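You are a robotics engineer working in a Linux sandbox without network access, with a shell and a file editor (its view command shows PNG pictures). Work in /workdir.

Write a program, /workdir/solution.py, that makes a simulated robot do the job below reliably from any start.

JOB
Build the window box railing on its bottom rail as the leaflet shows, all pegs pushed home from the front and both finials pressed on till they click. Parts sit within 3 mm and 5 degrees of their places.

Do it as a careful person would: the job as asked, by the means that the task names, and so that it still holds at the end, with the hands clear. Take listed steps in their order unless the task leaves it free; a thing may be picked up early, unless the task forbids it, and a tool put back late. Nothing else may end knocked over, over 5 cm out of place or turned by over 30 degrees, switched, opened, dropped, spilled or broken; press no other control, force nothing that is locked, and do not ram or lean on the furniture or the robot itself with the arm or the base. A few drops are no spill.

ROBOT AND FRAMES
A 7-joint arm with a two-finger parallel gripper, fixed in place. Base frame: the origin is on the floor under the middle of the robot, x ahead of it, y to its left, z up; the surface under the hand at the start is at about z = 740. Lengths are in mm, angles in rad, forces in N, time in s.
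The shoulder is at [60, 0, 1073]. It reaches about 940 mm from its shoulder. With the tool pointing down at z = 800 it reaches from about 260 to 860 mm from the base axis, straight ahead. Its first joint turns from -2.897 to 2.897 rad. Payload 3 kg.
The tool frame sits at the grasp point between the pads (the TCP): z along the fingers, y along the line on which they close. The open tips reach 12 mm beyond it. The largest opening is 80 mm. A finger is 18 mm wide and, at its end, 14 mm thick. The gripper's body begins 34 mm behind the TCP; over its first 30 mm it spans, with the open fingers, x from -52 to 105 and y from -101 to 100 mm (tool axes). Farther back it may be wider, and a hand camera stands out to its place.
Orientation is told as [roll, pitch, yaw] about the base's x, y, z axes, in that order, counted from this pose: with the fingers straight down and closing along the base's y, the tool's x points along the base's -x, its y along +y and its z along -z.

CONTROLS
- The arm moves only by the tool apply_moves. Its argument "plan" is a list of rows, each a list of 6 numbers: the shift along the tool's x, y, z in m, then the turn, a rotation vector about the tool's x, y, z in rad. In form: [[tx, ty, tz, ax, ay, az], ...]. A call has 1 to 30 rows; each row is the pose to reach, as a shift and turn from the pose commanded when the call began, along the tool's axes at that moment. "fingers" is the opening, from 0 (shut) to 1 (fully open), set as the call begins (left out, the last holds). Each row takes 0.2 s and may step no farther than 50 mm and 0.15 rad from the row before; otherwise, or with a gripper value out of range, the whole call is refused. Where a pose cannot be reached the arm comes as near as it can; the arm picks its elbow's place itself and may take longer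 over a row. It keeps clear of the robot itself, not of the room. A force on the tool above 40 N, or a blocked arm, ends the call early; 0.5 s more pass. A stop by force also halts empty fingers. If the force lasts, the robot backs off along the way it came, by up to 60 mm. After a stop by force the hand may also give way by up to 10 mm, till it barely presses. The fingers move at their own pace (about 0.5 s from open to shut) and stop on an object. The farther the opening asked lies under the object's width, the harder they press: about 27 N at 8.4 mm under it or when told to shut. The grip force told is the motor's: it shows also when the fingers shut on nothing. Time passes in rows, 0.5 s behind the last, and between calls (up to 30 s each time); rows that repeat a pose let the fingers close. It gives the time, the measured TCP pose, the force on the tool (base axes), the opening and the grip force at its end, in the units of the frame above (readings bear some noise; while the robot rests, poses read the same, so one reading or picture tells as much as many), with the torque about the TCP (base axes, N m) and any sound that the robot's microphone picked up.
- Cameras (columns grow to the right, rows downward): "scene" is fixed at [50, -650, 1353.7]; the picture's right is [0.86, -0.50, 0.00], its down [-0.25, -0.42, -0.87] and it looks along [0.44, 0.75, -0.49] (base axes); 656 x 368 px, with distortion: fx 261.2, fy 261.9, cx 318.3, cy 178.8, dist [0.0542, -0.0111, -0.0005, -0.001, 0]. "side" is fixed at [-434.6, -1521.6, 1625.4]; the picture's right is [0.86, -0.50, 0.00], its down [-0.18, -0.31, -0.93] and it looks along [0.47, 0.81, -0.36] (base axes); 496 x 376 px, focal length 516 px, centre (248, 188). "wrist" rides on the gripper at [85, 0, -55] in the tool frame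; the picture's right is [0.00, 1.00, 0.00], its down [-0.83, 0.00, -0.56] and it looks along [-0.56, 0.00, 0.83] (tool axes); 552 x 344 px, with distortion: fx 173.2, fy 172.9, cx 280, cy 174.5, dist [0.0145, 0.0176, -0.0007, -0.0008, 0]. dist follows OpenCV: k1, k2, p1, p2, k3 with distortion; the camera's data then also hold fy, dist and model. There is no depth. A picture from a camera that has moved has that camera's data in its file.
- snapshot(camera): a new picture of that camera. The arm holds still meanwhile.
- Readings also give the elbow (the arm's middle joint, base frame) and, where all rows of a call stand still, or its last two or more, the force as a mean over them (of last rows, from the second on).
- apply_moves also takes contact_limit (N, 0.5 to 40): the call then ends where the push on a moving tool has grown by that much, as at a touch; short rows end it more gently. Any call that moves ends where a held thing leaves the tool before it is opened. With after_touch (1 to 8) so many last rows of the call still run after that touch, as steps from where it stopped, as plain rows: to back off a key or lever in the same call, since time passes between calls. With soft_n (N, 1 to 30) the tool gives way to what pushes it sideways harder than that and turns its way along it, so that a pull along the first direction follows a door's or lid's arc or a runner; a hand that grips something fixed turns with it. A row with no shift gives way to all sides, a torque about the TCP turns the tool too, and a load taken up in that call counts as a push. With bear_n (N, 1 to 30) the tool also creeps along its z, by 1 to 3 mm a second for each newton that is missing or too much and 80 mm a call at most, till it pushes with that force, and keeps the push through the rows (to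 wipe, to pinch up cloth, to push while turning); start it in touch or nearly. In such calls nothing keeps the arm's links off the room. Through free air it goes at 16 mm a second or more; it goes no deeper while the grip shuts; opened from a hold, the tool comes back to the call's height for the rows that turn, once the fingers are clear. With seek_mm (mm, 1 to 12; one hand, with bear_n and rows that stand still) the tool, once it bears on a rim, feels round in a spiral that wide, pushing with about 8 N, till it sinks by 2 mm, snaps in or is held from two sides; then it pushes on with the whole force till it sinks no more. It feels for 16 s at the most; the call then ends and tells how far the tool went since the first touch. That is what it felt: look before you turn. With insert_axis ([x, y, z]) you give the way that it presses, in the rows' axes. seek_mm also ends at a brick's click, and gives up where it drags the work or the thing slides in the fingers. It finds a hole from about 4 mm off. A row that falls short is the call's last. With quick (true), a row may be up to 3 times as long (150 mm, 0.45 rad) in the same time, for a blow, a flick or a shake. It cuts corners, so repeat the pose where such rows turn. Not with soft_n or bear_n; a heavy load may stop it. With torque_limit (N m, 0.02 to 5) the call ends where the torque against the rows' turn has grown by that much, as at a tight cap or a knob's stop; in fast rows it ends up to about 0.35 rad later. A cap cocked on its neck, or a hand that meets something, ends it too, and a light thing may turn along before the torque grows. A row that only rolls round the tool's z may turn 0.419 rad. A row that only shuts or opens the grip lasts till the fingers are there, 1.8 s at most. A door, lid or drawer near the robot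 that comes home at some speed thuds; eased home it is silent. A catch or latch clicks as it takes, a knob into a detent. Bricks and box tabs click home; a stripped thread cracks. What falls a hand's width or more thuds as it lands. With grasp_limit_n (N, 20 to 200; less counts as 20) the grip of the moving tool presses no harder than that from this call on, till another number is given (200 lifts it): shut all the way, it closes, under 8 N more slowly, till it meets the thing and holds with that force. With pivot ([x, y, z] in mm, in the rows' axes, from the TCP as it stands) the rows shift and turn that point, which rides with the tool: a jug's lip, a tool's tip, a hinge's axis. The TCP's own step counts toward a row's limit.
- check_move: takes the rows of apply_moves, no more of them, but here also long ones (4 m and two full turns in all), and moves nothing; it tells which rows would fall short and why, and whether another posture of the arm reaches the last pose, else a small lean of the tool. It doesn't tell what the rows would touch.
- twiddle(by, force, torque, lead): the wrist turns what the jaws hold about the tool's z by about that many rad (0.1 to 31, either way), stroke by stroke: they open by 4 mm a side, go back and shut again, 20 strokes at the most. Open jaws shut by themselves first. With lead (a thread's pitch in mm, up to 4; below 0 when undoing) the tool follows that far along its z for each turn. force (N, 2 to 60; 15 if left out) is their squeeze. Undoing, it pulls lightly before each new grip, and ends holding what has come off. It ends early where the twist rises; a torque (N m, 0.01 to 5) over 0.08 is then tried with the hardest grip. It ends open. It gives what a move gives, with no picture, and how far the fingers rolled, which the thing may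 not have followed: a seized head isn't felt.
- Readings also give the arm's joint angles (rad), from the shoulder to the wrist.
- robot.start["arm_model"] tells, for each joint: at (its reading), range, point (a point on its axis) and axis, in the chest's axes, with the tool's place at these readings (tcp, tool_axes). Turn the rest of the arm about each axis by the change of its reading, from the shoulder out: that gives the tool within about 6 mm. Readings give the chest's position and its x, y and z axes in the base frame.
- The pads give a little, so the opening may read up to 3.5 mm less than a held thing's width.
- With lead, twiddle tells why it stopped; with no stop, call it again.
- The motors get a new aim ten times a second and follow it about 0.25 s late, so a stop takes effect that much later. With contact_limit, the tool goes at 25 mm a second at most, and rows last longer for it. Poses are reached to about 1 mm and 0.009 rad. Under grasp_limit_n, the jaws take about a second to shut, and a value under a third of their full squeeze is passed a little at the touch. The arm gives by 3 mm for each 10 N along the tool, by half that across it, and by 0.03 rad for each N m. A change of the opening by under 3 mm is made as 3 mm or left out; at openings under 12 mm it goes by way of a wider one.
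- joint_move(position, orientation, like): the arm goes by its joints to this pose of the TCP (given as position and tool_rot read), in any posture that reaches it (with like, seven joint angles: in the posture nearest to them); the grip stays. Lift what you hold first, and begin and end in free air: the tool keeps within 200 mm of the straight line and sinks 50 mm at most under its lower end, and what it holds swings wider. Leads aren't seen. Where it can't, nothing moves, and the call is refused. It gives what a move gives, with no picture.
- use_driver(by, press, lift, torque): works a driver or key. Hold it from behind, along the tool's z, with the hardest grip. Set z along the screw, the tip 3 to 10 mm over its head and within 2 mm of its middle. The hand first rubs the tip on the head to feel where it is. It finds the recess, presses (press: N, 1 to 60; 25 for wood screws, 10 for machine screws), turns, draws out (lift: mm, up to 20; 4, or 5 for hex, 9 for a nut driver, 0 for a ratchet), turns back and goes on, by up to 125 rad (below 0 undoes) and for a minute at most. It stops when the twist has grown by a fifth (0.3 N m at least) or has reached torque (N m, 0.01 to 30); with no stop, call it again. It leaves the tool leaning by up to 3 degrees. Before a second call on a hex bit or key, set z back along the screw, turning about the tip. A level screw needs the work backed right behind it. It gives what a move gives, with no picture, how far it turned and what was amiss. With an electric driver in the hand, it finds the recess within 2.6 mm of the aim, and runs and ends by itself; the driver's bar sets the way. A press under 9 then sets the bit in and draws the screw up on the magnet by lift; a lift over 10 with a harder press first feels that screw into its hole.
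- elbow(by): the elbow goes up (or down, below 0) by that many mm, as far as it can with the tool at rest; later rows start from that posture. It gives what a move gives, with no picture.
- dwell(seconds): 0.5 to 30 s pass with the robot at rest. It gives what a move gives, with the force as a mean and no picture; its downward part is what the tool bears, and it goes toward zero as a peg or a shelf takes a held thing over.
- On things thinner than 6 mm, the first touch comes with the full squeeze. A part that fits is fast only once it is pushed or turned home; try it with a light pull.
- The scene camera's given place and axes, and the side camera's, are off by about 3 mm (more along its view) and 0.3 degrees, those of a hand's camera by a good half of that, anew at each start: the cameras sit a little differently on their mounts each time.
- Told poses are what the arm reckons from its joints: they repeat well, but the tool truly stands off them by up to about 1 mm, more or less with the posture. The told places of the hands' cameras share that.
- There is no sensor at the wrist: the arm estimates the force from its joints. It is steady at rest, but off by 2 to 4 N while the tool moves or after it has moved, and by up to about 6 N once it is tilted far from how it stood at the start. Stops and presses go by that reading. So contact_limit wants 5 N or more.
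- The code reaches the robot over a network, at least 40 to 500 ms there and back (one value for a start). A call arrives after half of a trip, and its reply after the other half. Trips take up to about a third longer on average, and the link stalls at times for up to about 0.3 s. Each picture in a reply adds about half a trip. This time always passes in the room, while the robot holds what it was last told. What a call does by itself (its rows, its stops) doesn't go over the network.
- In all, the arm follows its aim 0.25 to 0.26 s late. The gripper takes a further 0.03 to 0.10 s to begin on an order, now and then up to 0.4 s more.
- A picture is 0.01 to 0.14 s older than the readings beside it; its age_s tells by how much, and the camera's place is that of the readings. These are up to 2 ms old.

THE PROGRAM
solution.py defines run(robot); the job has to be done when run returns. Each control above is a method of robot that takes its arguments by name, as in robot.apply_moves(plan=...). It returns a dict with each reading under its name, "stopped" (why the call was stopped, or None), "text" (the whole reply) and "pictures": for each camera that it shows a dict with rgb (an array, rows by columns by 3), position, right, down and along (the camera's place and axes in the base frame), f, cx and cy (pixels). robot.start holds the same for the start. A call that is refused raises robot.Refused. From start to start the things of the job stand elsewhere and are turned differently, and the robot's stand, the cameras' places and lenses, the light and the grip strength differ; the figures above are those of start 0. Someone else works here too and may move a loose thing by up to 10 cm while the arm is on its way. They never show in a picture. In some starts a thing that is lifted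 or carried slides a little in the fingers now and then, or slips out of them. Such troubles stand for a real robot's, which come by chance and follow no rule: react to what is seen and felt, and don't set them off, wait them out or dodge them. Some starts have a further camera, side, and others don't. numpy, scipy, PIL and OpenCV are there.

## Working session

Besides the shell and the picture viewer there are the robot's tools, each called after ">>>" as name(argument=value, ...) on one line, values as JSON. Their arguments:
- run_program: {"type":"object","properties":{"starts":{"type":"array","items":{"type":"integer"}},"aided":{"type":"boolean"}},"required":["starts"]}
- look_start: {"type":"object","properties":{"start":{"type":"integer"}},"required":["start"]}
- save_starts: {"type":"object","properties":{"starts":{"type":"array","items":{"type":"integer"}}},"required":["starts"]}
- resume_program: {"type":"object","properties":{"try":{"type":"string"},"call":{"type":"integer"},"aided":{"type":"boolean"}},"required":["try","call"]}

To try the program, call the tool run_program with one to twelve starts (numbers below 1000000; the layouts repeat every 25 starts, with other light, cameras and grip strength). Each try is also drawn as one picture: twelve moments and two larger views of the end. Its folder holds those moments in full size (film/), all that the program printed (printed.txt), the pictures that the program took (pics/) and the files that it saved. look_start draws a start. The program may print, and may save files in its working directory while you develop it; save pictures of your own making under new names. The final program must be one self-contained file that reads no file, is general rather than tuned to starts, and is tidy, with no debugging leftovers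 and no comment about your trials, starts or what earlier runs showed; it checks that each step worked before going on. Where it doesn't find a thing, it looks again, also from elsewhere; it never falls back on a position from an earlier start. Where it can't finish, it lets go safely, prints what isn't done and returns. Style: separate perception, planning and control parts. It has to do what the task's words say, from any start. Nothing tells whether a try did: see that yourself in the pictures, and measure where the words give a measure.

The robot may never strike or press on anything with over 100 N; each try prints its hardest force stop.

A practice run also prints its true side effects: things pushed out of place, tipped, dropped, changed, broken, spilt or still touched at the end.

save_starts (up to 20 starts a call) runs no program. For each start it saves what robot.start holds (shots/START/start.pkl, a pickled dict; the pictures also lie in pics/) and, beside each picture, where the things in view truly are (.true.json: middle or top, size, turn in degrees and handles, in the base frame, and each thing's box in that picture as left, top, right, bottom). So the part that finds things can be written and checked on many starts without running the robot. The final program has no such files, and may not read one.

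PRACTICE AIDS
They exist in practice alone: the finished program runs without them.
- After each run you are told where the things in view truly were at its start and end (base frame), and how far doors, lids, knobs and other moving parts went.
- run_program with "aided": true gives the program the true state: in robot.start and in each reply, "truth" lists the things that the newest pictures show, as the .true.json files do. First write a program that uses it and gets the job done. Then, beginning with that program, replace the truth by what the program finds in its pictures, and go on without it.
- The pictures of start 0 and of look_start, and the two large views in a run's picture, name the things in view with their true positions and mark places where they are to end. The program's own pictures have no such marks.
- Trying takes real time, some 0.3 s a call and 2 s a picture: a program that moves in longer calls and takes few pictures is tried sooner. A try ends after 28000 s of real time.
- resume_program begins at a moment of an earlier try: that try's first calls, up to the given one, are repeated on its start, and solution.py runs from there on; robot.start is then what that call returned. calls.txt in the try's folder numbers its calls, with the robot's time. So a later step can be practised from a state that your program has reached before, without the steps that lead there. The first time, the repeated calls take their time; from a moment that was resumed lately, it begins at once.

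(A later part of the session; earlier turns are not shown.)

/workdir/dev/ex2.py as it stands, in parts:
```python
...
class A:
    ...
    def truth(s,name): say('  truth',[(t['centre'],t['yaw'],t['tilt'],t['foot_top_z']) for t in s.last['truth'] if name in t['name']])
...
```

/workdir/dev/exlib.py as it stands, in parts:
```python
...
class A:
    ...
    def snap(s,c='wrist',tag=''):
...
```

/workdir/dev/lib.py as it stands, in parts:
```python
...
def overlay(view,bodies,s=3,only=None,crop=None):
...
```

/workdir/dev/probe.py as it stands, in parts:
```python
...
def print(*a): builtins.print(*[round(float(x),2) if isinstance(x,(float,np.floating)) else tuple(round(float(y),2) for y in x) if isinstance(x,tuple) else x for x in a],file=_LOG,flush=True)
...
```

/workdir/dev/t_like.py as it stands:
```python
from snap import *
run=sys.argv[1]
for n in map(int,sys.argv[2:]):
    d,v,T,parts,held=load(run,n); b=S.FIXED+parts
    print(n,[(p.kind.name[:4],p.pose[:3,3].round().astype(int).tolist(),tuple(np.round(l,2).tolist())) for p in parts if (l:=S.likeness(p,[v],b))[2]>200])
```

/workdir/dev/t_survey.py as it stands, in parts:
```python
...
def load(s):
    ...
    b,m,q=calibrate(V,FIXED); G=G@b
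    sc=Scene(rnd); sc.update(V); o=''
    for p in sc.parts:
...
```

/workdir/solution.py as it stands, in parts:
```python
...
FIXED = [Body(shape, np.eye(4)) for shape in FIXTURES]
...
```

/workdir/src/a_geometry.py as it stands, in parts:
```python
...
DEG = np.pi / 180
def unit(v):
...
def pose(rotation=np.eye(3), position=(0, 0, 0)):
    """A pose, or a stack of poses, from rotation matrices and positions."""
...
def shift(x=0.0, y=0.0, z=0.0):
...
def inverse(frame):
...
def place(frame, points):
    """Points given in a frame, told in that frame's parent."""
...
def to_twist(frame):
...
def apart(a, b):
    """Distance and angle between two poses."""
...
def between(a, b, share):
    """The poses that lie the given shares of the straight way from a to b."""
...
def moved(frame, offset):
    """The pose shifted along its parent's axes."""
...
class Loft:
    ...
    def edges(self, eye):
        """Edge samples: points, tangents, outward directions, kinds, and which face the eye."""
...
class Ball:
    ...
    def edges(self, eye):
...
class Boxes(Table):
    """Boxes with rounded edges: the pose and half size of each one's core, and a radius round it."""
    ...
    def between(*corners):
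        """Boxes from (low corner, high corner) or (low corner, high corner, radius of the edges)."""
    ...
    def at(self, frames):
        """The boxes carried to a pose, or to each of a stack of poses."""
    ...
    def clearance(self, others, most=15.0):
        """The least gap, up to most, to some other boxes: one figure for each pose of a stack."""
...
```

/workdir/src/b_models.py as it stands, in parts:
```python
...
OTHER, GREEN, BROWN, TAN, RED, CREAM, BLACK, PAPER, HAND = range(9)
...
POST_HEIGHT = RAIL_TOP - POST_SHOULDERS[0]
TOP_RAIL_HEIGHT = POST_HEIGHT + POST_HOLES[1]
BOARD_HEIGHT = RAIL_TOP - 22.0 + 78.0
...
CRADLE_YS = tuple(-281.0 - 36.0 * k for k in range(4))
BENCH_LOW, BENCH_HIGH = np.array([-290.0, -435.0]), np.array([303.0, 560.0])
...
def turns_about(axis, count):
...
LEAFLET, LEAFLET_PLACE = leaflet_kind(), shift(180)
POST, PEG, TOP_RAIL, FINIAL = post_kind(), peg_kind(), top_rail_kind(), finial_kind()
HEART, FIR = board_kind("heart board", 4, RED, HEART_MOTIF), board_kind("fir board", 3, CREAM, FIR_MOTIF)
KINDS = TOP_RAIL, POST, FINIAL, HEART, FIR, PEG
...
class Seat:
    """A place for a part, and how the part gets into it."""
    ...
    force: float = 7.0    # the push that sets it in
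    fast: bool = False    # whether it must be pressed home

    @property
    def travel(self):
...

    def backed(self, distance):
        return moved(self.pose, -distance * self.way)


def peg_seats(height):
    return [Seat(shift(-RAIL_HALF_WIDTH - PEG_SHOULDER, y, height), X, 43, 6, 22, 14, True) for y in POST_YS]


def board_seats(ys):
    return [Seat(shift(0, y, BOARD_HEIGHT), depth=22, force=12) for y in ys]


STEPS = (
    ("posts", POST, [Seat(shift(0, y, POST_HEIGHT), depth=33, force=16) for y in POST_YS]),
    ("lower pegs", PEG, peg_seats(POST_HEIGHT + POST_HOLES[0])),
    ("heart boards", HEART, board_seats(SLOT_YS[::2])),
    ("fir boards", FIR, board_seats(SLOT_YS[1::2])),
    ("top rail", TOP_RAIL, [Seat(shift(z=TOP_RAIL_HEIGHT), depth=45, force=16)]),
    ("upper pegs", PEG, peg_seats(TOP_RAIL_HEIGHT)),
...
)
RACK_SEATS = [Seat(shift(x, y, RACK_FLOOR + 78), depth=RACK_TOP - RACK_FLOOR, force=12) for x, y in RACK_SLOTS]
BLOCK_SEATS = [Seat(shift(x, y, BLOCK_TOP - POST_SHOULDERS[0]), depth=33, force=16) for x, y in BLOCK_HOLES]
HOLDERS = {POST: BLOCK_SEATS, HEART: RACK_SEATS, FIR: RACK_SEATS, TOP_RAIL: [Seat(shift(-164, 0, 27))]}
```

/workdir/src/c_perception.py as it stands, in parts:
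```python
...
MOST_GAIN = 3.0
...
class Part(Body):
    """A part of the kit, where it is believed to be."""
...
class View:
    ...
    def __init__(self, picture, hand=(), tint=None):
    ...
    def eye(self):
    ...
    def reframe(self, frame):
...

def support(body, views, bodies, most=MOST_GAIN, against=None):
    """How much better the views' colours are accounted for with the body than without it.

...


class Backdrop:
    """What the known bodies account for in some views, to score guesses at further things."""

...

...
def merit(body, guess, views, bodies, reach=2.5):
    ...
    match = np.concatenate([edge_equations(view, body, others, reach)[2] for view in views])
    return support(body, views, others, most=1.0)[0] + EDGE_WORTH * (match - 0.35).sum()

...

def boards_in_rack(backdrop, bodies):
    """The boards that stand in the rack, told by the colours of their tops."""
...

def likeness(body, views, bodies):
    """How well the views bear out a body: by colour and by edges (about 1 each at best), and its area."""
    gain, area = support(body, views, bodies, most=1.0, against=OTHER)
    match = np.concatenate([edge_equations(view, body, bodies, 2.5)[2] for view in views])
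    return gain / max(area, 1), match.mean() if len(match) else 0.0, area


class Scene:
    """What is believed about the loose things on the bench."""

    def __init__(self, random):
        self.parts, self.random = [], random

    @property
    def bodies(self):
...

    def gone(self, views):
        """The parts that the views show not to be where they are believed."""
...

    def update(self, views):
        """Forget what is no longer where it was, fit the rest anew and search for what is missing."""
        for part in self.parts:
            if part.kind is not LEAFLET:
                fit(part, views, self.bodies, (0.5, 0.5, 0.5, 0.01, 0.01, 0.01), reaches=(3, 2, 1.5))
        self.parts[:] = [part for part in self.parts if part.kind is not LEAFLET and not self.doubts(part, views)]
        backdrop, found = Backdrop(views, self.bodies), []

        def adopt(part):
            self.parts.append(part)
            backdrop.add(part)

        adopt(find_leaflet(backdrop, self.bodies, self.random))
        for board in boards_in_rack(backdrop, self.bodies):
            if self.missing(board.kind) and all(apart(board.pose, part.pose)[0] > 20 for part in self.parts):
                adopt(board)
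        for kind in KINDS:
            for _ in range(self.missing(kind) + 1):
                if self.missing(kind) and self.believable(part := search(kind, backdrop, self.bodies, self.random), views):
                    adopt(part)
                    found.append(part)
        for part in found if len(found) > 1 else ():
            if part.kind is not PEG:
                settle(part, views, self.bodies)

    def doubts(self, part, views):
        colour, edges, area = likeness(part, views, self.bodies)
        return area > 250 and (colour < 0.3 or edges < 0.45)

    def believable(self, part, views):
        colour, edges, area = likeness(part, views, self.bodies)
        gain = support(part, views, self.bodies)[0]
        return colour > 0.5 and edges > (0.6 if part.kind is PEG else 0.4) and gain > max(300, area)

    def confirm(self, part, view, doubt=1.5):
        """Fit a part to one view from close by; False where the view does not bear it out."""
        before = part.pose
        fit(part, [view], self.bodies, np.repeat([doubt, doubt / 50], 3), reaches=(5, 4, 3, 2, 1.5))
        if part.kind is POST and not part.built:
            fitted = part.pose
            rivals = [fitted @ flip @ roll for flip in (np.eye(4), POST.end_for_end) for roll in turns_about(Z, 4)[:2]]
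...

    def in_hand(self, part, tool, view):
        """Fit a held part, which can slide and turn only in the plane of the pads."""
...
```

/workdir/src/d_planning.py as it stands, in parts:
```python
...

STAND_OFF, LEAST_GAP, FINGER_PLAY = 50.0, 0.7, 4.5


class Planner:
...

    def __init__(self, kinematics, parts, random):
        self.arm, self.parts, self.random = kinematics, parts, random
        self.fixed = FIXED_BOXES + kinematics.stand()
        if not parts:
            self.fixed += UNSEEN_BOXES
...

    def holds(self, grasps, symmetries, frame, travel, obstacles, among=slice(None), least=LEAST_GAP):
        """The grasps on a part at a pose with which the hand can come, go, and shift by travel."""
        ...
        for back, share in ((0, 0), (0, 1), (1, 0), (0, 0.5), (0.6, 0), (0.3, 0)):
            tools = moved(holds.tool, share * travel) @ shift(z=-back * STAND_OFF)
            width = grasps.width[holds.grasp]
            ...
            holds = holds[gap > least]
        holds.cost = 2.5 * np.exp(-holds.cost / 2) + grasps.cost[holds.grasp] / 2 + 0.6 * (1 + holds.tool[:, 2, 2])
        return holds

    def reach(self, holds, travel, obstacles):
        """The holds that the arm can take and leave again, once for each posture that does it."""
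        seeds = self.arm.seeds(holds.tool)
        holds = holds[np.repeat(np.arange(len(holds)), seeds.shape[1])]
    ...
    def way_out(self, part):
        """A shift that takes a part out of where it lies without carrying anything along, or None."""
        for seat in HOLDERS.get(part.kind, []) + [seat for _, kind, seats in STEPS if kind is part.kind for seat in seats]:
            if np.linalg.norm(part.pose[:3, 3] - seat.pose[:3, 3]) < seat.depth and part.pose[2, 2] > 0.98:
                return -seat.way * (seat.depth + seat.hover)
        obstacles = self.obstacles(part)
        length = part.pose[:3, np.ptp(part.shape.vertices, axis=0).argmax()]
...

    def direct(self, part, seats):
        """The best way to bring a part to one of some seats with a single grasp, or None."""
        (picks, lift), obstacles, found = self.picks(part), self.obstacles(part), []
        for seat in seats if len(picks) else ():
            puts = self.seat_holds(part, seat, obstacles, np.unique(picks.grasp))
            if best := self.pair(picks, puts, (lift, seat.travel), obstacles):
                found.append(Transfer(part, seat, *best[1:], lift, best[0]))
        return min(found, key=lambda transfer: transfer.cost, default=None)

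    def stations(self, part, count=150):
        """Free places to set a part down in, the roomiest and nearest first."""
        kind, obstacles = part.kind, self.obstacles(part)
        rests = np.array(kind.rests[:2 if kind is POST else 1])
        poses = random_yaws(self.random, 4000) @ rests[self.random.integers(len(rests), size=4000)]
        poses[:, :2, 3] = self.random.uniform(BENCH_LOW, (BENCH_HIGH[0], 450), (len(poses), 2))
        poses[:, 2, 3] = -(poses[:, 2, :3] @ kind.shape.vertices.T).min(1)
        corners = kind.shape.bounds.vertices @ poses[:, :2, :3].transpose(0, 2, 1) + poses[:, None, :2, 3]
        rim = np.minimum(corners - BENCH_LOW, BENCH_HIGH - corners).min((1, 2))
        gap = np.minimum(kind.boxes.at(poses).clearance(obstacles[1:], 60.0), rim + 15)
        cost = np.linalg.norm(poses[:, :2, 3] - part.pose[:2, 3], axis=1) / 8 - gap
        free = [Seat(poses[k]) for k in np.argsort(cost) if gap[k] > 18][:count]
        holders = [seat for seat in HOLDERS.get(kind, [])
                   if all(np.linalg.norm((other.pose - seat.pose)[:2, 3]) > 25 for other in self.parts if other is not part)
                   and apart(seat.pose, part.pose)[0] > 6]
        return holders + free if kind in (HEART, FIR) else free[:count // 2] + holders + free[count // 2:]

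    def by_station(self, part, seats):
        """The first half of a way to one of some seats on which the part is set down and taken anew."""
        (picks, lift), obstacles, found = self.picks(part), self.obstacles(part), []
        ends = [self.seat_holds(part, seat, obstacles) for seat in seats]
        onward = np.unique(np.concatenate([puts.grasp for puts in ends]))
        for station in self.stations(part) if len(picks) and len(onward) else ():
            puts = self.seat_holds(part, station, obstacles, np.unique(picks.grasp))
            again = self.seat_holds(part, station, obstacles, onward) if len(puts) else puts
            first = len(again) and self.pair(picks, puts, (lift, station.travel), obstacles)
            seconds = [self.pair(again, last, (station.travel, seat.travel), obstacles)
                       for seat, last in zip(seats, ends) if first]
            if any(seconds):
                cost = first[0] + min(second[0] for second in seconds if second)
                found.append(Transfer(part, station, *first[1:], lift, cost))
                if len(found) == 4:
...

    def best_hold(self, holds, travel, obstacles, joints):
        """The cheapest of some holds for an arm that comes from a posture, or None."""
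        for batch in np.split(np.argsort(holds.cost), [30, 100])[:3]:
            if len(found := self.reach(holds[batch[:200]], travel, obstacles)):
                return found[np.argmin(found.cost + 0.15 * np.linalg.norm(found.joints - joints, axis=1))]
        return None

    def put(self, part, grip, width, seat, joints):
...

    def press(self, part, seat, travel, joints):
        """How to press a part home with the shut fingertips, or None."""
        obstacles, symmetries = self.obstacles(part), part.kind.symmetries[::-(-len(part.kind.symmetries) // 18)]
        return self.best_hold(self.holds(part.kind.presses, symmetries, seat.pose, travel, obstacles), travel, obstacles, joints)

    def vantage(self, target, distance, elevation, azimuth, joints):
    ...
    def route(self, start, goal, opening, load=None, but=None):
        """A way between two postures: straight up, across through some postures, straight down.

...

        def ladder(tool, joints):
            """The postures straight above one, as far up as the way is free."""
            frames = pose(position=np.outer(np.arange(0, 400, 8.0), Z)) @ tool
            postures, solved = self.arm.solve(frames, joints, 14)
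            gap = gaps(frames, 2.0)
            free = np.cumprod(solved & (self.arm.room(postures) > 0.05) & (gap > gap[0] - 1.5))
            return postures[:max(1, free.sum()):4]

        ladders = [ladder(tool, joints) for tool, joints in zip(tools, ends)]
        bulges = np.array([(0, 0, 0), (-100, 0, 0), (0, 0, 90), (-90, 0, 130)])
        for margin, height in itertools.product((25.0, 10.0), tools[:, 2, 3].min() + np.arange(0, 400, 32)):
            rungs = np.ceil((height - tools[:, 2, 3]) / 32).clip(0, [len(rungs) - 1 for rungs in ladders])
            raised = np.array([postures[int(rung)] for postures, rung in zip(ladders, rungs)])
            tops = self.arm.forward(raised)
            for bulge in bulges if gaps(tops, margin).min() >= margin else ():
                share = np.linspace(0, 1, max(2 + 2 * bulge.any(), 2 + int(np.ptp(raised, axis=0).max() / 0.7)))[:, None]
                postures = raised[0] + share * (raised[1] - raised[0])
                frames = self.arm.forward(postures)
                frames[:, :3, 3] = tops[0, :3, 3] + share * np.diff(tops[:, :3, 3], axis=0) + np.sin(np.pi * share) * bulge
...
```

```bash
cd /workdir/dev; export OMP_NUM_THREADS=1; python - <<'EOF'
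from t_survey import *
KN={k.name:k for k in KINDS+(LEAFLET,)}
L,V=load(9); G,parts=pickle.load(open('lay9.pkl','rb')); parts=[Part(KN[k].shape,P,KN[k]) for k,P in parts]
for v in V: v.reframe(G)
b=FIXED+parts
bad=[p for p in parts if p.kind in (HEART,FIR) and likeness(p,V,b)[0]<.3]
for p in bad: print(p.kind.name,p.pose[:3,3],[tuple(np.round(likeness(p,[v],b),1).tolist()[::2]) for v in V])
p=bad[0]; k=int(np.argmin([support(p,[v],b,1.0,OTHER)[0] for v in V])); v=V[k]
_,m,n=cast(b+v.hand,v.eye,v.rays()); g=v.gain(np.arange(len(m)),m,OTHER).reshape(344,552)
cv2.imwrite('/workdir/v/a.png',np.hstack([overlay(v,b,1,only=bad),cv2.cvtColor(np.uint8(128+42*g)[::-1,::-1],8)]))
EOF
```

```text
heart board [-150.14  300.18   84.03] [(0.7, 340.0), (-0.3, 408.0), (-0.1, 975.0), (0.0, 0.0), (0.0, 0.0), (0.0, 0.0), (0.0, 0.0)]
fir board [-149.58  369.95   84.03] [(0.9, 430.0), (-1.5, 130.0), (-2.6, 156.0), (0.0, 0.0), (0.0, 0.0), (0.0, 0.0), (0.0, 0.0)]
heart board [-89.95 369.71  84.03] [(0.8, 825.0), (-2.2, 33.0), (-1.4, 368.0), (0.0, 0.0), (0.0, 0.0), (0.0, 0.0), (0.0, 0.0)]
```

View /workdir/v/a.png

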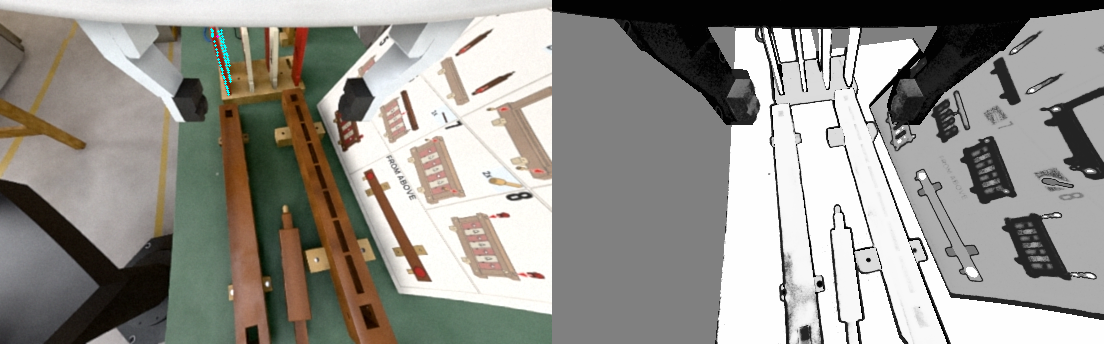

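```bash
cd /workdir && python - <<'EOF'
p='src/c_perception.py'; s=open(p).read()
a=s.index("def support("); b=s.index("class Backdrop")
s=s[:a]+'''def shown_pixels(view, body, bodies):
    """The numbers of the pixels that show a body, with its material and what lies behind it there."""
    numbers = view.pixels_round(body)
    depth, material, _ = cast([body], view.eye, view.rays(numbers))
    numbers, depth, material = (a[np.isfinite(depth)] for a in (numbers, depth, material))
    behind, backdrop, _ = cast([other for other in bodies if other is not body] + view.hand, view.eye, view.rays(numbers))
    shown = (depth < behind) & (backdrop != HAND)
    return numbers[shown], material[shown], backdrop[shown]


def support(body, views, bodies, most=MOST_GAIN):
    """How much better the views' colours are accounted for with the body than without it."""
    return sum(np.minimum(view.gain(*shown_pixels(view, body, bodies)), most).sum() for view in views)


'''+s[b:]
s=s.replace("support(body, views, others, most=1.0)[0]","support(body, views, others, most=1.0)")
a=s.index("def likeness("); b=s.index("class Scene")
s=s[:a]+'''def likeness(body, views, bodies):
    """How well the views bear out a body: by colour and by edges (1 each at best), and on how many pixels."""
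    gains, area = [], 0
    for view in views:
        numbers, material, _ = shown_pixels(view, body, bodies)
        inner = np.isin(numbers[:, None] + np.add.outer([-1, 1], [-view.size[0], view.size[0]]).ravel(), numbers).all(1)
        gains.append(np.minimum(view.gain(numbers[inner], material[inner], OTHER), 1.0))
        area += len(numbers)
    gains = np.concatenate(gains)
    match = np.concatenate([edge_equations(view, body, bodies, 2.5)[2] for view in views])
    return gains.sum() / (len(gains) + 1), match.sum() / (len(match) + 1), area


'''+s[b:]
s=s.replace("gain = support(part, views, self.bodies)[0]","gain = support(part, views, self.bodies)")
open(p,'w').write(s)
EOF
cd dev; export OMP_NUM_THREADS=1; sed -i "s/    sc=Scene(rnd); sc.update(V); o=''/    sc=Scene(rnd); o=''; bl=sc.believable\n    def B2(p,v):\n        global o\n        r=bl(p,v); l=likeness(p,v,sc.bodies); g=support(p,v,sc.bodies)\n        if not r or g<1.3*l[2]: o+=f' [{int(r)} {p.kind.name[:4]} {p.pose[:3,3].round()} {l[0]:.2f} {l[1]:.2f} {l[2]} g{g:.0f}]'\n        return r\n    sc.believable=B2; sc.update(V)/" t_survey.py; (python t_survey.py 0 1 2 3 4 5 > /tmp/a.txt 2>&1 &); python t_survey.py 6 7 8 9 10 11; sleep 8; cat /tmp/a.txt
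```

```text
6 [ 0.62 -0.79 -1.07] 0.84 30 missing ['peg']  [0 peg [ -87. -338.   16.] 0.65 0.57 913 g1018] [0 peg [ 32. 464.  45.] 0.98 0.62 144 g260]
7 [-0.18  0.11 -0.18] 0.84 31 missing [] 
8 [-1.45 -0.34 -0.34] 0.81 30 missing [] 
9 [ 0.8  -0.23 -1.46] 0.81 27 missing [] 
10 [ 0.17  0.77 -0.99] 0.77 23 missing []  hear d0.4 0.62 0.93;
11 [ 0.65  1.25 -0.43] 0.84 28 missing ['peg']  [0 peg [ 53. 479.  30.] 1.00 0.45 381 g744] [0 peg [ 39. 473.  45.] 0.98 0.56 382 g701]
0 [ 2.51 -1.74  0.02] 0.76 30 missing [] 
1 [-0.   -1.04 -0.48] 0.82 30 missing [] 
2 [-0.52 -0.56 -1.17] 0.79 32 missing [] 
3 [ 0.19  0.15 -1.65] 0.77 25 missing [] 
4 [ 0.21 -1.38  0.58] 0.71 29 missing [] 
5 [ 0.33 -1.42 -0.56] 0.78 27 missing [] 
```

```bash
cd /workdir
python - <<'EOF'
import pickle,sys
sys.path.insert(0,'/workdir/dev')
from lib import *
for s in (1,3,7):
    G,parts=pickle.load(open(f'/workdir/dev/lay{s}.pkl','rb'))
    for k,P in parts:
        if k=='peg': print(P[:3,3],P[:3,0]*100,end=' ; ')
    print()
EOF
cat dev/t_plan.py dev/t_dbg.py
```

```text
[ -62.78 -281.21   21.26] [99.98 -0.75  1.72] ; [ -62.67 -353.18   21.36] [100.    -0.54   0.5 ] ; [ -62.86 -317.21   21.49] [100.    -0.79   0.51] ; [ -62.81 -389.31   21.04] [99.99 -1.39  1.03] ; 
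[ -62.84 -281.27   21.07] [99.97 -0.89  2.19] ; [ -62.84 -317.27   21.44] [99.99 -1.11  0.57] ; [ -62.75 -389.21   20.97] [99.99 -1.16  0.93] ; [ -62.69 -353.21   21.32] [99.99 -0.66  1.25] ; 
[ -61.26 -281.27   20.87] [99.95 -3.14 -0.68] ; [ -62.78 -317.17   21.43] [100.    -0.74   0.61] ; [ -62.7  -353.15   21.2 ] [100.    -0.79   0.26] ; [ -62.72 -389.13   20.95] [99.99 -0.78  0.69] ; 
from lib import *
from S import *
import time
print({k.name:len(k.grasps) for k in KINDS})
def tilt(T): return int(np.degrees(np.arccos(-T[2,2])))
for s in map(int,sys.argv[1:]):
    G,ps=pickle.load(open(f'lay{s}.pkl','rb')); K={k.name:k for k in KINDS+(LEAFLET,)}; parts=[Part(K[n].shape,p,K[n]) for n,p in ps]
    d=pickle.load(open(f'/workdir/shots/{s}/start.pkl','rb')); P=Planner(Kinematics(d,G),parts,np.random.default_rng(0)); print('==',s); t0=time.time()
    for name,kind,seats in STEPS:
        seats=list(seats)
        for it in range(6):
            if not seats: break
            t=time.time(); loose=[p for p in parts if p.kind is kind and not p.built]
            T=[x for x in [P.next_transfer(kind,seats[:1] if kind in (HEART,FIR) else seats)] if x]
            if not T: print('  FAIL',name,[(p.pose[:3,3].round(),len(P.picks(p)[0]),P.way_out(p)) for p in loose]); break
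            x=min(T,key=lambda x:x.cost); g=x.part.kind.grasps[x.pick.grasp]
            a=P.arm.solve(np.array([moved(x.pick.tool,x.lift),moved(x.put.tool,x.seat.travel)]),np.array([x.pick.joints,x.put.joints]),8)[0]
            r=P.route(*a,g.width,x.part.kind.boxes.at(inverse(g.tool)),x.part)
            if kind is POST or x.cost>3.5 or r is None or x.seat not in seats: print(f"  {x.part.kind.name} {x.part.pose[:3,3].round()}->{x.seat.pose[:3,3].round()} c{x.cost:.1f} g{g.tool[:3,3].round()} tilt {tilt(x.pick.tool)},{tilt(x.put.tool)} q{x.put.joints.round(1)} h{None if r is None else P.arm.forward(r)[:,2,3].round()} {time.time()-t:.1f}s")
            x.part.pose=x.seat.pose
            if x.seat in seats: seats.remove(x.seat); x.part.built=True
    print('  ',round(time.time()-t0))
from lib import *
from S import *
def setup(s):
    G,ps=pickle.load(open(f'lay{s}.pkl','rb')); K={k.name:k for k in KINDS+(LEAFLET,)}; parts=[Part(K[n].shape,p,K[n]) for n,p in ps]
    d=pickle.load(open(f'/workdir/shots/{s}/start.pkl','rb')); return parts,Planner(Kinematics(d,G),parts,np.random.default_rng(0))
def build(parts,k):
    for _,kind,seats in STEPS[:k]:
        for seat in seats:
            p=[p for p in parts if p.kind is kind and not p.built][0]; p.pose=seat.pose; p.built=True
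if __name__=='__main__':
  parts,P=setup(0); build(parts,1); peg=[p for p in parts if p.kind is PEG]
  for seat in STEPS[1][2]:
    h,_=P.seat_holds(peg[0],seat,P.obstacles(peg[0])); print(len(h),[(PEG.grasps.tool[g][:3,3].round(1).tolist(),int(np.degrees(np.arcsin(PEG.grasps.tool[g][0,2])))) for g in np.unique(h.grasp)][:12])
  for p in peg:
    h,_=P.picks(p); print(p.pose[:3,3],len(h),[(PEG.grasps.tool[g][:3,3].round(1).tolist(),int(np.degrees(np.arcsin(PEG.grasps.tool[g][0,2])))) for g in np.unique(h.grasp)][:8])
  p=peg[1]; ob=P.obstacles(p)
  for d in (0,3,5.5,8):
    T=(shift(*p.pose[:3,3])@shift(-23)@turn(-15*DEG*Y)@TOOL_DOWN@shift(z=-d))[None]
    print(d,[(k,g.round(1)) for k in range(len(ob)) if (g:=hand_clearance(T,22,ob[k:k+1])[0])<3])
  parts,P=setup(9); build(parts,2); b=[p for p in parts if p.kind is HEART and abs(p.pose[0,3]+90)<3][0]; x=P.direct(b,STEPS[2][2][1:2]); ob=P.obstacles(b); load=HEART.boxes.at(inverse(HEART.grasps.tool[x.pick.grasp]))
  for h in (36,100,150,200,250):
    T=moved(x.pick.tool,h*Z)[None]; print(h,hand_clearance(T,10,ob,30),load.at(T).clearance(ob,30))
  for h in (36,100,150,200,250):
    T=moved(x.put.tool,h*Z)[None]; print(h,hand_clearance(T,10,ob,30),load.at(T).clearance(ob,30))
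```

```bash
cd /workdir && python - <<'EOF'
p='src/b_models.py'; s=open(p).read()
s=s.replace('''    fast: bool = False    # whether it must be pressed home
''','''    fast: bool = False    # whether it must be pressed home
    catch: float = 2.5    # how far off the middle the mouth still takes it
''')
s=s.replace('''Seat(shift(0, y, BOARD_HEIGHT), depth=22, force=12)''','''Seat(shift(0, y, BOARD_HEIGHT), depth=22, force=12, catch=1.8)''')
s=s.replace('''Seat(shift(0, y, POST_HEIGHT), depth=33, force=16)''','''Seat(shift(0, y, POST_HEIGHT), depth=33, force=16, catch=3.2)''')
s=s.replace('''Seat(shift(z=TOP_RAIL_HEIGHT), depth=45, force=16)''','''Seat(shift(z=TOP_RAIL_HEIGHT), depth=45, force=16, catch=3.2)''')
s=s.replace('''HOLDERS = {POST''','''TRAY_PLACES = [shift(-62.8, y, 20.3) for y in CRADLE_YS]
WORKROOM = Boxes.between(((-125, -262, 0), (75, 262, 270)))
HOLDERS = {POST''')
s=s.replace('''    def backed(self, distance):
        return moved(self.pose, -distance * self.way)
''','''    def backed(self, distance):
        return moved(self.pose, -distance * self.way)

    def misfit(self, part):
        """How far a part is from home: along the way in, across it, and as an angle."""
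        offset = (self.pose - part.pose)[:3, 3]
        along = offset @ self.way
        angle = apart(self.pose @ part.kind.symmetries, part.pose)[1].min()
        if len(part.kind.symmetries) > 2:
            angle = np.arccos(np.clip(self.way @ part.pose[:3, :3] @ self.way, -1, 1))
        return along, np.linalg.norm(offset - along * self.way), angle

    def holds(self, part):
        """Whether a part has entered this seat, home or not."""
        along, across, angle = self.misfit(part)
        return -6 < along < self.depth - 3 and across < 7 and angle < 12 * DEG
''')
s=s.replace('''RACK_SEATS = [''','''SEATS = {kind: [seat for _, other, seats in STEPS if other is kind for seat in seats] for kind in KINDS}
RACK_SEATS = [''')
open(p,'w').write(s)

p='src/c_perception.py'; s=open(p).read()
a=s.index("    def gone(self"); b=s.index("    def in_hand(")
s=s[:a]+'''    def update(self, views):
        """Forget what is no longer where it was, fit the rest anew and search for what is missing."""
        for part in self.parts:
            if part.kind is not LEAFLET:
                fit(part, views, self.bodies, (0.5, 0.5, 0.5, 0.01, 0.01, 0.01), reaches=(3, 2, 1.5))
        self.parts[:] = [part for part in self.parts if part.kind is not LEAFLET and not self.doubts(part, views)]
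        backdrop, found = Backdrop(views, self.bodies), []

        def adopt(part):
            self.parts.append(part)
            backdrop.add(part)

        adopt(find_leaflet(backdrop, self.bodies, self.random))
        for board in boards_in_rack(backdrop, self.bodies):
            if self.missing(board.kind) and self.vacant(board.pose):
                adopt(board)
        for kind in KINDS:
            for guesses in usual_places(kind):
                if self.missing(kind) and self.vacant(guesses[0]):
                    part = likeliest(kind, guesses, views, self.bodies)
                    if self.believable(part, views, strictly=True):
                        adopt(part)
            for _ in range(self.missing(kind) + 2):
                if self.missing(kind) and self.believable(part := search(kind, backdrop, self.bodies, self.random), views):
                    adopt(part)
                    found.append(part)
        for part in found if len(found) > 1 else ():
            if part.kind is not PEG:
                settle(part, views, self.bodies)

    def vacant(self, frame):
        return all(np.linalg.norm((frame - part.pose)[:3, 3]) > 12 for part in self.parts)

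    def doubts(self, part, views):
        colour, edges, area = likeness(part, views, self.bodies)
        return area > 250 and colour + edges < (0.3 if part.built else 0.9)

    def believable(self, part, views, strictly=False):
        colour, edges, area = likeness(part, views, self.bodies)
        return (colour > 0.5 + 0.2 * strictly and edges > (0.6 if strictly or part.kind is PEG else 0.4)
                and support(part, views, self.bodies) > max(300, area) and part.pose[1, 3] < 465)

    def confirm(self, part, views, doubt=1.5):
        """Fit a part to views from close by; False where they do not bear it out."""
        before = part.pose
        fit(part, views, self.bodies, np.repeat([doubt, doubt / 50], 3), reaches=(5, 4, 3, 2, 1.5))
        colour, edges, _ = likeness(part, views, self.bodies)
        if colour > 0.2 and edges > 0.45 and colour + edges > 1.05:
            return True
        part.pose = before
        return False

    def tell_ends(self, post, view):
        """Make sure, from close by, which way round a post lies."""
        rivals = [post.pose @ flip @ roll for flip in (np.eye(4), POST.end_for_end) for roll in turns_about(Z, 4)[:2]]
        post.pose = max(rivals, key=lambda guess: merit(post, guess, [view], self.bodies, 1.5))

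'''+s[b:]
s=s.replace('''def boards_in_rack(''','''def usual_places(kind):
    """For each place that is made for a kind of part, the poses that it may have there."""
    places = [[seat.backed(distance) for distance in np.arange(0, seat.short + 1, 4)] for seat in SEATS[kind]]
    return places + [[frame] for frame in TRAY_PLACES if kind is PEG]


def likeliest(kind, guesses, views, bodies):
    """A part at the best of some poses that are each nearly right or quite wrong."""
    part = Part(kind.shape, guesses[0], kind)
    part.pose = max(guesses, key=lambda guess: merit(part, guess, views, bodies))
    fit(part, views, bodies, (1.5, 1.5, 1.5, 0.02, 0.02, 0.02), reaches=(2, 2, 1.5))
    return part


def boards_in_rack(''')
open(p,'w').write(s)

p='src/d_planning.py'; s=open(p).read()
s=s.replace('''    def __init__(self, kinematics, parts, random):
        self.arm, self.parts, self.random = kinematics, parts, random
''','''    def __init__(self, kinematics, parts, random):
        self.arm, self.parts, self.random = kinematics, parts, random
        self.shunned = []    # poses of the tool that have led to a setback
''')
s=s.replace('''0.6 * (1 + holds.tool[:, 2, 2])
        return holds
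''','''0.6 * (1 + holds.tool[:, 2, 2])
        for tool in self.shunned if len(holds) else ():
            distance, angle = apart(tool, holds.tool)
            holds.cost += 1.5 * ((distance < 25) & (angle < 0.3))
        return holds
''')
s=s.replace('''        for seat in HOLDERS.get(part.kind, []) + [seat for _, kind, seats in STEPS if kind is part.kind for seat in seats]:
            if np.linalg.norm(part.pose[:3, 3] - seat.pose[:3, 3]) < seat.depth and part.pose[2, 2] > 0.98:
                return -seat.way * (seat.depth + seat.hover)
''','''        for seat in HOLDERS.get(part.kind, []) + SEATS[part.kind]:
            if seat.holds(part):
                return -seat.way * (seat.depth + seat.hover - max(seat.misfit(part)[0], 0))
''')
a=s.index("    def direct(self"); b=s.index("    def best_hold(")
s=s[:a]+'''    def direct(self, part, seats):
        """The best way to bring a part with a single grasp to the first of some seats that allows one, or None."""
        (picks, lift), obstacles = self.picks(part), self.obstacles(part)
        for seat in seats if len(picks) else ():
            puts = self.seat_holds(part, seat, obstacles, np.unique(picks.grasp))
            if best := self.pair(picks, puts, (lift, seat.travel), obstacles):
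                return Transfer(part, seat, *best[1:], lift, best[0])
        return None

    def stations(self, part, count=150, lasting=False):
        """Free places to set a part down in, the roomiest and nearest first; lasting ones are out of the way."""
        kind, obstacles = part.kind, self.obstacles(part)[1:]
        rests = np.array(kind.rests[:2 if kind is POST else 1])
        poses = random_yaws(self.random, 4000) @ rests[self.random.integers(len(rests), size=4000)]
        poses[:, :2, 3] = self.random.uniform(BENCH_LOW, (BENCH_HIGH[0], 450), (len(poses), 2))
        poses[:, 2, 3] = -(poses[:, 2, :3] @ kind.shape.vertices.T).min(1)
        corners = kind.shape.bounds.vertices @ poses[:, :2, :3].transpose(0, 2, 1) + poses[:, None, :2, 3]
        rim = np.minimum(corners - BENCH_LOW, BENCH_HIGH - corners).min((1, 2))
        gap = np.minimum(kind.boxes.at(poses).clearance(obstacles + WORKROOM if lasting else obstacles, 60.0), rim + 5)
        cost = np.linalg.norm(poses[:, :2, 3] - part.pose[:2, 3], axis=1) / 8 - gap
        free = [Seat(poses[k]) for k in np.argsort(cost) if gap[k] > 18][:count]
        holders = [seat for seat in HOLDERS.get(kind, [])
                   if all(np.linalg.norm((other.pose - seat.pose)[:2, 3]) > 25 for other in self.parts if other is not part)
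                   and (apart(seat.pose, part.pose)[0] > 6 or seat.misfit(part)[2] > 3 * DEG)]
        return free[:count // 2] + holders + free[count // 2:] if kind is POST else holders + free

    def by_station(self, part, seats):
        """The first half of a way to one of some seats on which the part is set down and taken anew."""
        (picks, lift), obstacles, found = self.picks(part), self.obstacles(part), []
        ends = [self.seat_holds(part, seat, obstacles) for seat in seats]
        onward = np.unique(np.concatenate([puts.grasp for puts in ends]))
        for station in self.stations(part) if len(picks) and len(onward) else ():
            puts = self.seat_holds(part, station, obstacles, np.unique(picks.grasp))
            again = self.seat_holds(part, station, obstacles, onward) if len(puts) else puts
            first = len(again) and self.pair(picks, puts, (lift, station.travel), obstacles)
            seconds = [self.pair(again, last, (station.travel, seat.travel), obstacles)
                       for seat, last in zip(seats, ends) if first]
            if any(seconds):
                cost = first[0] + min(second[0] for second in seconds if second)
                found.append(Transfer(part, station, *first[1:], lift, cost))
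                if len(found) == 4:
                    break
        return min(found, key=lambda transfer: transfer.cost, default=None)

    @contextmanager
    def imagining(self, part, frame):
        """Plan for a while as if a part had another pose."""
        real, part.pose = part.pose, frame
        try:
            yield
        finally:
            part.pose = real

    def loose_near(self, frames, distance):
        """The loose parts of the kit that come within a distance of some poses, the nearest first."""
        spots = np.array(frames)[:, :3, 3]
        nearness = {part: np.linalg.norm(place(part.pose, part.shape.bounds.points)[:, None] - spots, axis=2).min()
                    for part in self.parts if not part.built and part.kind is not LEAFLET}
        return [part for part in sorted(nearness, key=nearness.get) if nearness[part] < distance]

    def aside(self, part):
        """A way to set a part down where it is out of the way, or None."""
        return self.direct(part, self.stations(part, 40, lasting=True))

    def pick_cost(self, part):
        """The cost of the best hold on a part where it lies; infinite where there is none."""
        picks, lift = self.picks(part)
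        best = self.best_hold(picks, lift, self.obstacles(part)) if len(picks) else None
        return best.cost if best else np.inf

    def seat_cost(self, part, seat):
        """The cost of the best hold on a part in a seat, with the press that follows; infinite where there is none."""
        obstacles = self.obstacles(part)
        holds = [self.best_hold(self.seat_holds(part, seat, obstacles), seat.travel, obstacles)]
        holds += [self.press(part, seat, seat.short)] if seat.fast else []
        return sum(hold.cost if hold else np.inf for hold in holds)

    def clearing(self, part, seat, worth):
        """A way to set aside a loose part that makes another dearer to take or to put in its seat, or None."""
        for frame, cost in ((seat.pose, lambda: self.seat_cost(part, seat)), (part.pose, lambda: self.pick_cost(part))):
            before = cost()
            for other in self.loose_near([frame], 140) if before > worth else ():
                with self.imagining(other, other.pose if other is part else FAR_AWAY):
                    gain = min(before, 99) - cost()
                if gain > worth and (transfer := self.aside(other)):
                    return transfer
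        return None

    def in_good_time(self, part, seat):
        """A way to set aside a loose part that would be hard to take once another is in its seat, or None."""
        for other in self.loose_near([seat.pose], 140 + np.ptp(part.shape.vertices[:, 1]) / 2):
            with self.imagining(part, seat.pose):
                later = 0 if other is part else self.pick_cost(other)
            if later > 3 and later > self.pick_cost(other) + 1.5 and (transfer := self.aside(other)):
                return transfer
        return None

    def next_transfer(self, kind, seat):
        """What to move next so that a part of a kind gets to a seat, or None."""
        def cheapest(way):
            return min(filter(None, map(way, loose)), key=lambda transfer: transfer.cost, default=None)

        loose = [part for part in self.parts if part.kind is kind and not part.built]
        if best := cheapest(lambda part: self.direct(part, [seat])):
            return self.clearing(best.part, seat, 2.5) or self.in_good_time(best.part, seat) or best
        return (cheapest(lambda part: self.clearing(part, seat, 20.0)) or cheapest(lambda part: self.by_station(part, [seat]))
                or cheapest(lambda part: self.clearing(part, seat, 0.2)) or cheapest(self.aside))

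'''+s[b:]
s=s.replace('''STAND_OFF, LEAST_GAP, FINGER_PLAY = 50.0, 0.7, 4.5''','''STAND_OFF, LEAST_GAP, FINGER_PLAY = 50.0, 0.7, 4.5
FAR_AWAY = shift(z=-2000)''')
s=s.replace('''    def best_hold(self, holds, travel, obstacles, joints):
        """The cheapest of some holds for an arm that comes from a posture, or None."""
        for batch in np.split(np.argsort(holds.cost), [30, 100])[:3]:
            if len(found := self.reach(holds[batch[:200]], travel, obstacles)):
                return found[np.argmin(found.cost + 0.15 * np.linalg.norm(found.joints - joints, axis=1))]
        return None
''','''    def best_hold(self, holds, travel, obstacles, joints=None):
        """The cheapest of some holds, for an arm that may come from a given posture, or None."""
        for batch in np.split(np.argsort(holds.cost), [30, 100]):
            if len(found := self.reach(holds[batch[::1 + len(batch) // 200]], travel, obstacles)):
                way = 0 if joints is None else np.linalg.norm(found.joints - joints, axis=1)
                return found[np.argmin(found.cost + 0.15 * way)]
        return None
''')
s=s.replace('''    def press(self, part, seat, travel, joints):
        """How to press a part home with the shut fingertips, or None."""
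        obstacles, symmetries = self.obstacles(part), part.kind.symmetries[::-(-len(part.kind.symmetries) // 18)]
        return self.best_hold(self.holds(part.kind.presses, symmetries, seat.pose, travel, obstacles), travel, obstacles, joints)
''','''    def press(self, part, seat, distance, joints=None):
        """How to press a part home over a distance with the shut fingertips, or None."""
        obstacles, symmetries = self.obstacles(part), part.kind.symmetries[::-(-len(part.kind.symmetries) // 18)]
        travel = -(distance + seat.hover) * seat.way
        holds = self.holds(part.kind.presses, symmetries, seat.pose, travel, obstacles, backing=travel)
        return self.best_hold(holds, travel, obstacles, joints)
''')
s=s.replace("among=slice(None), least=LEAST_GAP):","among=slice(None), least=LEAST_GAP, backing=0.0):")
s=s.replace("tools = moved(holds.tool, share * travel) @ shift(z=-back * STAND_OFF)","tools = moved(holds.tool, share * travel + (back > 0) * backing) @ shift(z=-back * STAND_OFF)")
a=s.index("        def ladder(tool, joints):"); b=s.index("            tops = self.arm.forward(raised)")
s=s[:a]+'''        def ladder(tool, joints):
            """The postures on a straight way up from one, as far as it is free, and their heights."""
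            best = []
            for way in unit([Z, 2 * Z - tool[:3, 2], Z - tool[:3, 2], Z - X, Z + X, 0.3 * Z - tool[:3, 2]]):
                frames = pose(position=np.outer(np.arange(0, 400, 8.0), way)) @ tool
                postures, solved = self.arm.solve(frames, joints, 14)
                gap = gaps(frames, 3.0)
                free = np.cumprod(solved & (self.arm.room(postures) > 0.05) & (gap > min(gap[0], 2.0) - 0.7))
                best = max(best, postures[:max(1, free.sum()):4], key=len)
                if tool[2, 3] + 32 * way[2] * (len(best) - 1) > 360:
                    break
            return best, self.arm.forward(best)[:, 2, 3]

        ladders = [ladder(tool, joints) for tool, joints in zip(tools, ends)]
        bulges = np.array([(0, 0, 0), (-100, 0, 0), (0, 0, 90), (-90, 0, 130), (0, 0, 200)])
        for margin, height in itertools.product((25.0, 10.0, 4.0), tools[:, 2, 3].min() + np.arange(0, 400, 32)):
            raised = np.array([postures[(heights[:-1] < height - 1).sum()] for postures, heights in ladders])
'''+s[b:]
s=s.replace('''"""A way between two postures: straight up, across through some postures, straight down.''','''"""A way between two postures: up in a straight line, across through some postures, and down.''')
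open(p,'w').write(s)
EOF
cat > dev/t_plan.py <<'EOF'
import os; os.environ['OMP_NUM_THREADS']='1'
from lib import *
from S import *
import time
def tilt(T): return int(np.degrees(np.arccos(-T[2,2])))
def setup(s):
    G,ps=pickle.load(open(f'/workdir/dev/lay{s}.pkl','rb')); K={k.name:k for k in KINDS+(LEAFLET,)}; parts=[Part(K[n].shape,p,K[n]) for n,p in ps]
    d=pickle.load(open(f'/workdir/shots/{s}/start.pkl','rb')); return parts,Planner(Kinematics(d,G),parts,np.random.default_rng(0)),np.array(d['joint angles'])
ii=lambda v:','.join(str(int(round(x))) for x in v)
if __name__=='__main__':
 for s in map(int,sys.argv[1:]):
    parts,P,q=setup(s); o=f'== {s}'; t0=time.time()
    for name,kind,seats in STEPS:
      for seat in seats:
        for it in range(6):
            t=time.time(); x=P.next_transfer(kind,seat)
            if not x: o+=f'\n  FAIL {name} {[(ii(p.pose[:3,3]),len(P.picks(p)[0])) for p in parts if p.kind is kind and not p.built]}'; break
            g=x.part.kind.grasps[x.pick.grasp]; back=shift(z=-STAND_OFF)
            a=P.arm.solve(np.array([x.pick.tool@back,moved(x.pick.tool,x.lift),moved(x.put.tool,x.seat.travel),x.put.tool@back]),np.array([x.pick.joints]*2+[x.put.joints]*2),8)[0]
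            r0=P.route(q,a[0],g.width+8); r=P.route(a[1],a[2],g.width,x.part.kind.boxes.at(inverse(g.tool)),x.part); q=a[3]; bad=['to']*(r0 is None)+['carry']*(r is None)
            was=x.part.pose; x.part.pose=x.seat.backed(x.seat.short)
            if x.seat is seat and seat.fast:
                h=P.press(x.part,seat,seat.short,q)
                if not h: bad.append('press')
                else:
                    T=moved(h.tool,-(seat.short+seat.hover)*seat.way); qq=P.posture(T,h.joints)
                    if P.route(q,qq,0) is None: bad.append('topress')
                    q=P.posture(T@back,qq)
            if kind is POST or x.cost>4.5 or bad or x.seat is not seat or time.time()-t>8: o+=f"\n  {x.part.kind.name} {ii(was[:3,3])} > {ii(x.seat.pose[:3,3])} c{x.cost:.1f} tilt {tilt(x.pick.tool)},{tilt(x.put.tool)} {time.time()-t:.0f}s {'BAD '+str(bad) if bad else ''}"
            x.part.pose=x.seat.pose
            if x.seat is seat: x.part.built=True; break
    print(o,'| total',round(time.time()-t0),flush=True)
EOF
cd dev; (python t_survey.py 6 > /dev/null;  python t_plan.py 0 1 2 3 4 5 > /tmp/a.txt 2>&1 &); timeout 560 python t_plan.py 6 7 8 9 10 11; cat /tmp/a.txt
```

```text
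== 6
  post -233,-359,17 > 0,200,130 c3.0 tilt 10,80 2s 
  post -74,-44,17 > 0,-200,130 c3.4 tilt 1,89 3s 
  FAIL upper pegs [] | total 33
== 7
  post -6,-249,20 > 0,200,130 c2.6 tilt 9,80 1s 
  FAIL posts [('102,-351,17', 0)] | total 38
== 8
  post 118,-283,17 > 0,200,130 c1.6 tilt 19,70 1s 
  finial -47,-209,25 > 150,-299,24 c0.3 tilt 1,0 1s 
  post -89,-150,17 > 0,-200,130 c2.3 tilt 0,89 2s  | total 36
== 9
  post -235,-326,17 > 0,200,130 c1.4 tilt 49,39 1s 
  post -80,-131,17 > 0,-200,130 c2.2 tilt 2,90 2s 
  peg -63,-353,21 > -10,-200,45 c1.8 tilt 28,22 9s 
  finial -148,-303,16 > -206,-237,24 c1.8 tilt 30,49 5s  | total 43
== 10
  post 49,-40,101 > 0,200,130 c0.4 tilt 0,0 1s 
  post -45,-188,101 > 0,-200,130 c0.5 tilt 9,9 3s  | total 39
== 11
  post -84,-140,17 > -255,101,17 c3.4 tilt 1,0 2s 
  post -255,101,17 > 0,200,130 c1.9 tilt 19,70 1s 
  FAIL posts [('-92,-258,30', 0)]
  FAIL upper pegs [] | total 30
== 0
  post 198,-422,17 > 0,200,130 c1.6 tilt 10,80 2s 
  post -124,-258,20 > 0,-200,130 c3.2 tilt 31,59 4s  | total 43
== 1
  post -115,-95,52 > 0,200,130 c0.9 tilt 4,59 1s 
  post 176,-318,17 > 0,-200,130 c2.4 tilt 10,99 4s  | total 39
== 2
  post -87,-290,34 > 0,200,130 c1.6 tilt 6,99 1s 
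  post -86,-172,17 > 0,-200,130 c3.3 tilt 0,89 3s 
  FAIL upper pegs [('51,-200,8', 0)] | total 50
== 3
  post -65,-119,101 > 0,200,130 c0.5 tilt 0,0 1s 
  post 212,-246,17 > 0,-200,130 c2.4 tilt 10,99 3s 
  finial -61,-183,24 > 153,-231,24 c0.5 tilt 20,19 9s  | total 46
== 4
  post 134,-363,18 > 0,200,130 c2.0 tilt 20,70 1s 
  post 49,-253,18 > -246,85,17 c3.5 tilt 9,9 4s 
  post -246,85,17 > 0,-200,130 c2.5 tilt 0,89 3s  | total 42Traceback (most recent call last):
  File "/workdir/dev/t_survey.py", line 23, in <module>
    sc.believable=B2; sc.update(V)
                      ~~~~~~~~~^^^
  File "/workdir/src/c_perception.py", line 493, in update
    if self.believable(part, views, strictly=True):
       ~~~~~~~~~~~~~~~^^^^^^^^^^^^^^^^^^^^^^^^^^^^
TypeError: B2() got an unexpected keyword argument 'strictly'
```

```bash
cd /workdir/dev; sed -i 's/def B2(p,v):/def B2(p,v,strictly=False):/; s/r=bl(p,v);/r=bl(p,v,strictly);/; s/if not r or g<1.3\*l\[2\]:/if (not r and not strictly) or (r and g<1.3*l[2]):/' t_survey.py; python t_survey.py 6; cat top.py | head -20; python - <<'EOF'
from t_plan import *
for s,kind,near in ((7,POST,(102,-351)),(11,POST,(-92,-258)),(2,PEG,(51,-200))):
    parts,P,q=setup(s); p=min([p for p in parts if p.kind is kind],key=lambda p:np.linalg.norm(p.pose[:2,3]-near))
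    for o in parts:
        if o.kind is POST and o is not p: o.pose=FAR_AWAY
    print(s,p.pose[:3,3],p.pose[:3,:3].T.round(2).tolist(),'way',P.way_out(p),'picks',len(P.picks(p)[0]),P.pick_cost(p),'leaflet',[to_twist(x.pose) for x in parts if x.kind is LEAFLET])
    ob=P.obstacles(p); b=p.kind.boxes.at(p.pose)
    for way in (Z,):
        path = p.kind.boxes.at(pose(position=np.outer(np.arange(0, 41, 5), way)) @ p.pose)
        for k in range(len(ob)):
            g=path.clearance(ob[k:k+1],12.)
            if g.min()<12 and k: print('   ',k,ob.poses[k,:3,3].round(),ob.halves[k],g.round(1))
EOF
python top.py 7 11 2
```

```text
6 [ 0.62 -0.79 -1.07] 0.84 30 missing [] 
from t_dbg import *
def top(parts,extra=(),sc=0.8,y0=-480,y1=60):
    W,H=int((y1-y0)*sc),int(640*sc); im=np.full((H,W,3),255,np.uint8)
    def px(p): return np.int32(np.c_[(y1-p[:,1])*sc,(320-p[:,0])*sc])
    items=[(FIXED_BOXES[:16],(150,150,150))]+[(p.kind.boxes.at(p.pose),(0,80,200) if p.kind is not FINIAL else (0,0,255)) for p in parts]+list(extra)
    for B,c in items:
        for T,h,r in zip(B.poses,B.halves,B.radii):
            v=place(T,np.array(list(itertools.product((-1,1),repeat=3)))*(h+r*.85)); cv2.polylines(im,[cv2.convexHull(px(v))],True,c,1)
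    return im
if __name__=='__main__':
    ims=[]
    for s in map(int,sys.argv[1:]):
        parts,P=setup(s); im=top(parts,sc=.6); cv2.putText(im,str(s),(5,20),0,.7,(0,0,0),2); ims.append(im)
        print(s,[(p.pose[:3,3].round().tolist(),p.pose[:3,2].round(2).tolist(),round(p.pose[2,0],2)) for p in parts if p.kind is POST])
    mont(ims,min(len(ims),4),'/workdir/v/a.png')
7 [ 102.03 -351.04   17.17] [[-0.02, 0.0, 1.0], [1.0, -0.02, 0.02], [0.02, 1.0, -0.0]] way [ 0.  0. 40.] picks 0 inf leaflet [array([201.26,  -1.83,  -0.  ,   0.  ,   0.  ,  -0.  ])]
11 [ -91.77 -258.14   29.74] [[-0.05, 0.76, 0.64], [0.01, 0.65, -0.76], [-1.0, -0.03, -0.04]] way [ 0.  0. 40.] picks 0 inf leaflet [array([180.76, -26.26,   0.  ,  -0.  ,   0.  ,  -0.05])]
    1 [ 0.  0. 40.] [ 22. 230.  22.] [3.1 3.1 3.1 3.1 3.1 3.1 3.5 5.  8.3]
    6 [  45. -340.   20.] [26. 65. 20.] [10.3 11.7 12.  12.  12.  12.  12.  12.  12. ]
    8 [ -64. -335.    2.] [33.5 70.   1.5] [ 5.2  8.9 12.  12.  12.  12.  12.  12.  12. ]
    9 [ -52. -281.   10.] [14.   7.   9.5] [ 3.3  6.5  9.7 12.  12.  12.  12.  12.  12. ]
    31 [-156.    0.   27.] [ 22. 230.  15.] [ 5.5  5.5  5.5  5.5  6.8 10.5 12.  12.  12. ]
2 [  51.15 -200.28    7.61] [[-0.71, -0.7, -0.08], [0.69, -0.72, 0.04], [-0.08, -0.02, 1.0]] way [ 0.  0. 40.] picks 0 inf leaflet [array([200.87,  -2.41,  -0.  ,   0.  ,   0.  ,  -0.  ])]
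    1 [ 0.  0. 40.] [ 22. 230.  22.] [9.4 6.2 6.2 6.2 6.2 6.2 6.2 6.2 6.2]
7 [([-6.0, -249.0, 20.0], [-1.0, 0.06, 0.03], np.float64(0.06)), ([102.0, -351.0, 17.0], [0.02, 1.0, -0.0], np.float64(1.0))]
11 [([-84.0, -140.0, 17.0], [-0.12, 0.99, -0.0], np.float64(1.0)), ([-92.0, -258.0, 30.0], [-1.0, -0.03, -0.04], np.float64(0.64))]
2 [([-86.0, -172.0, 17.0], [-0.13, 0.99, -0.0], np.float64(1.0)), ([-87.0, -290.0, 34.0], [-0.95, 0.14, -0.28], np.float64(0.05))]
```

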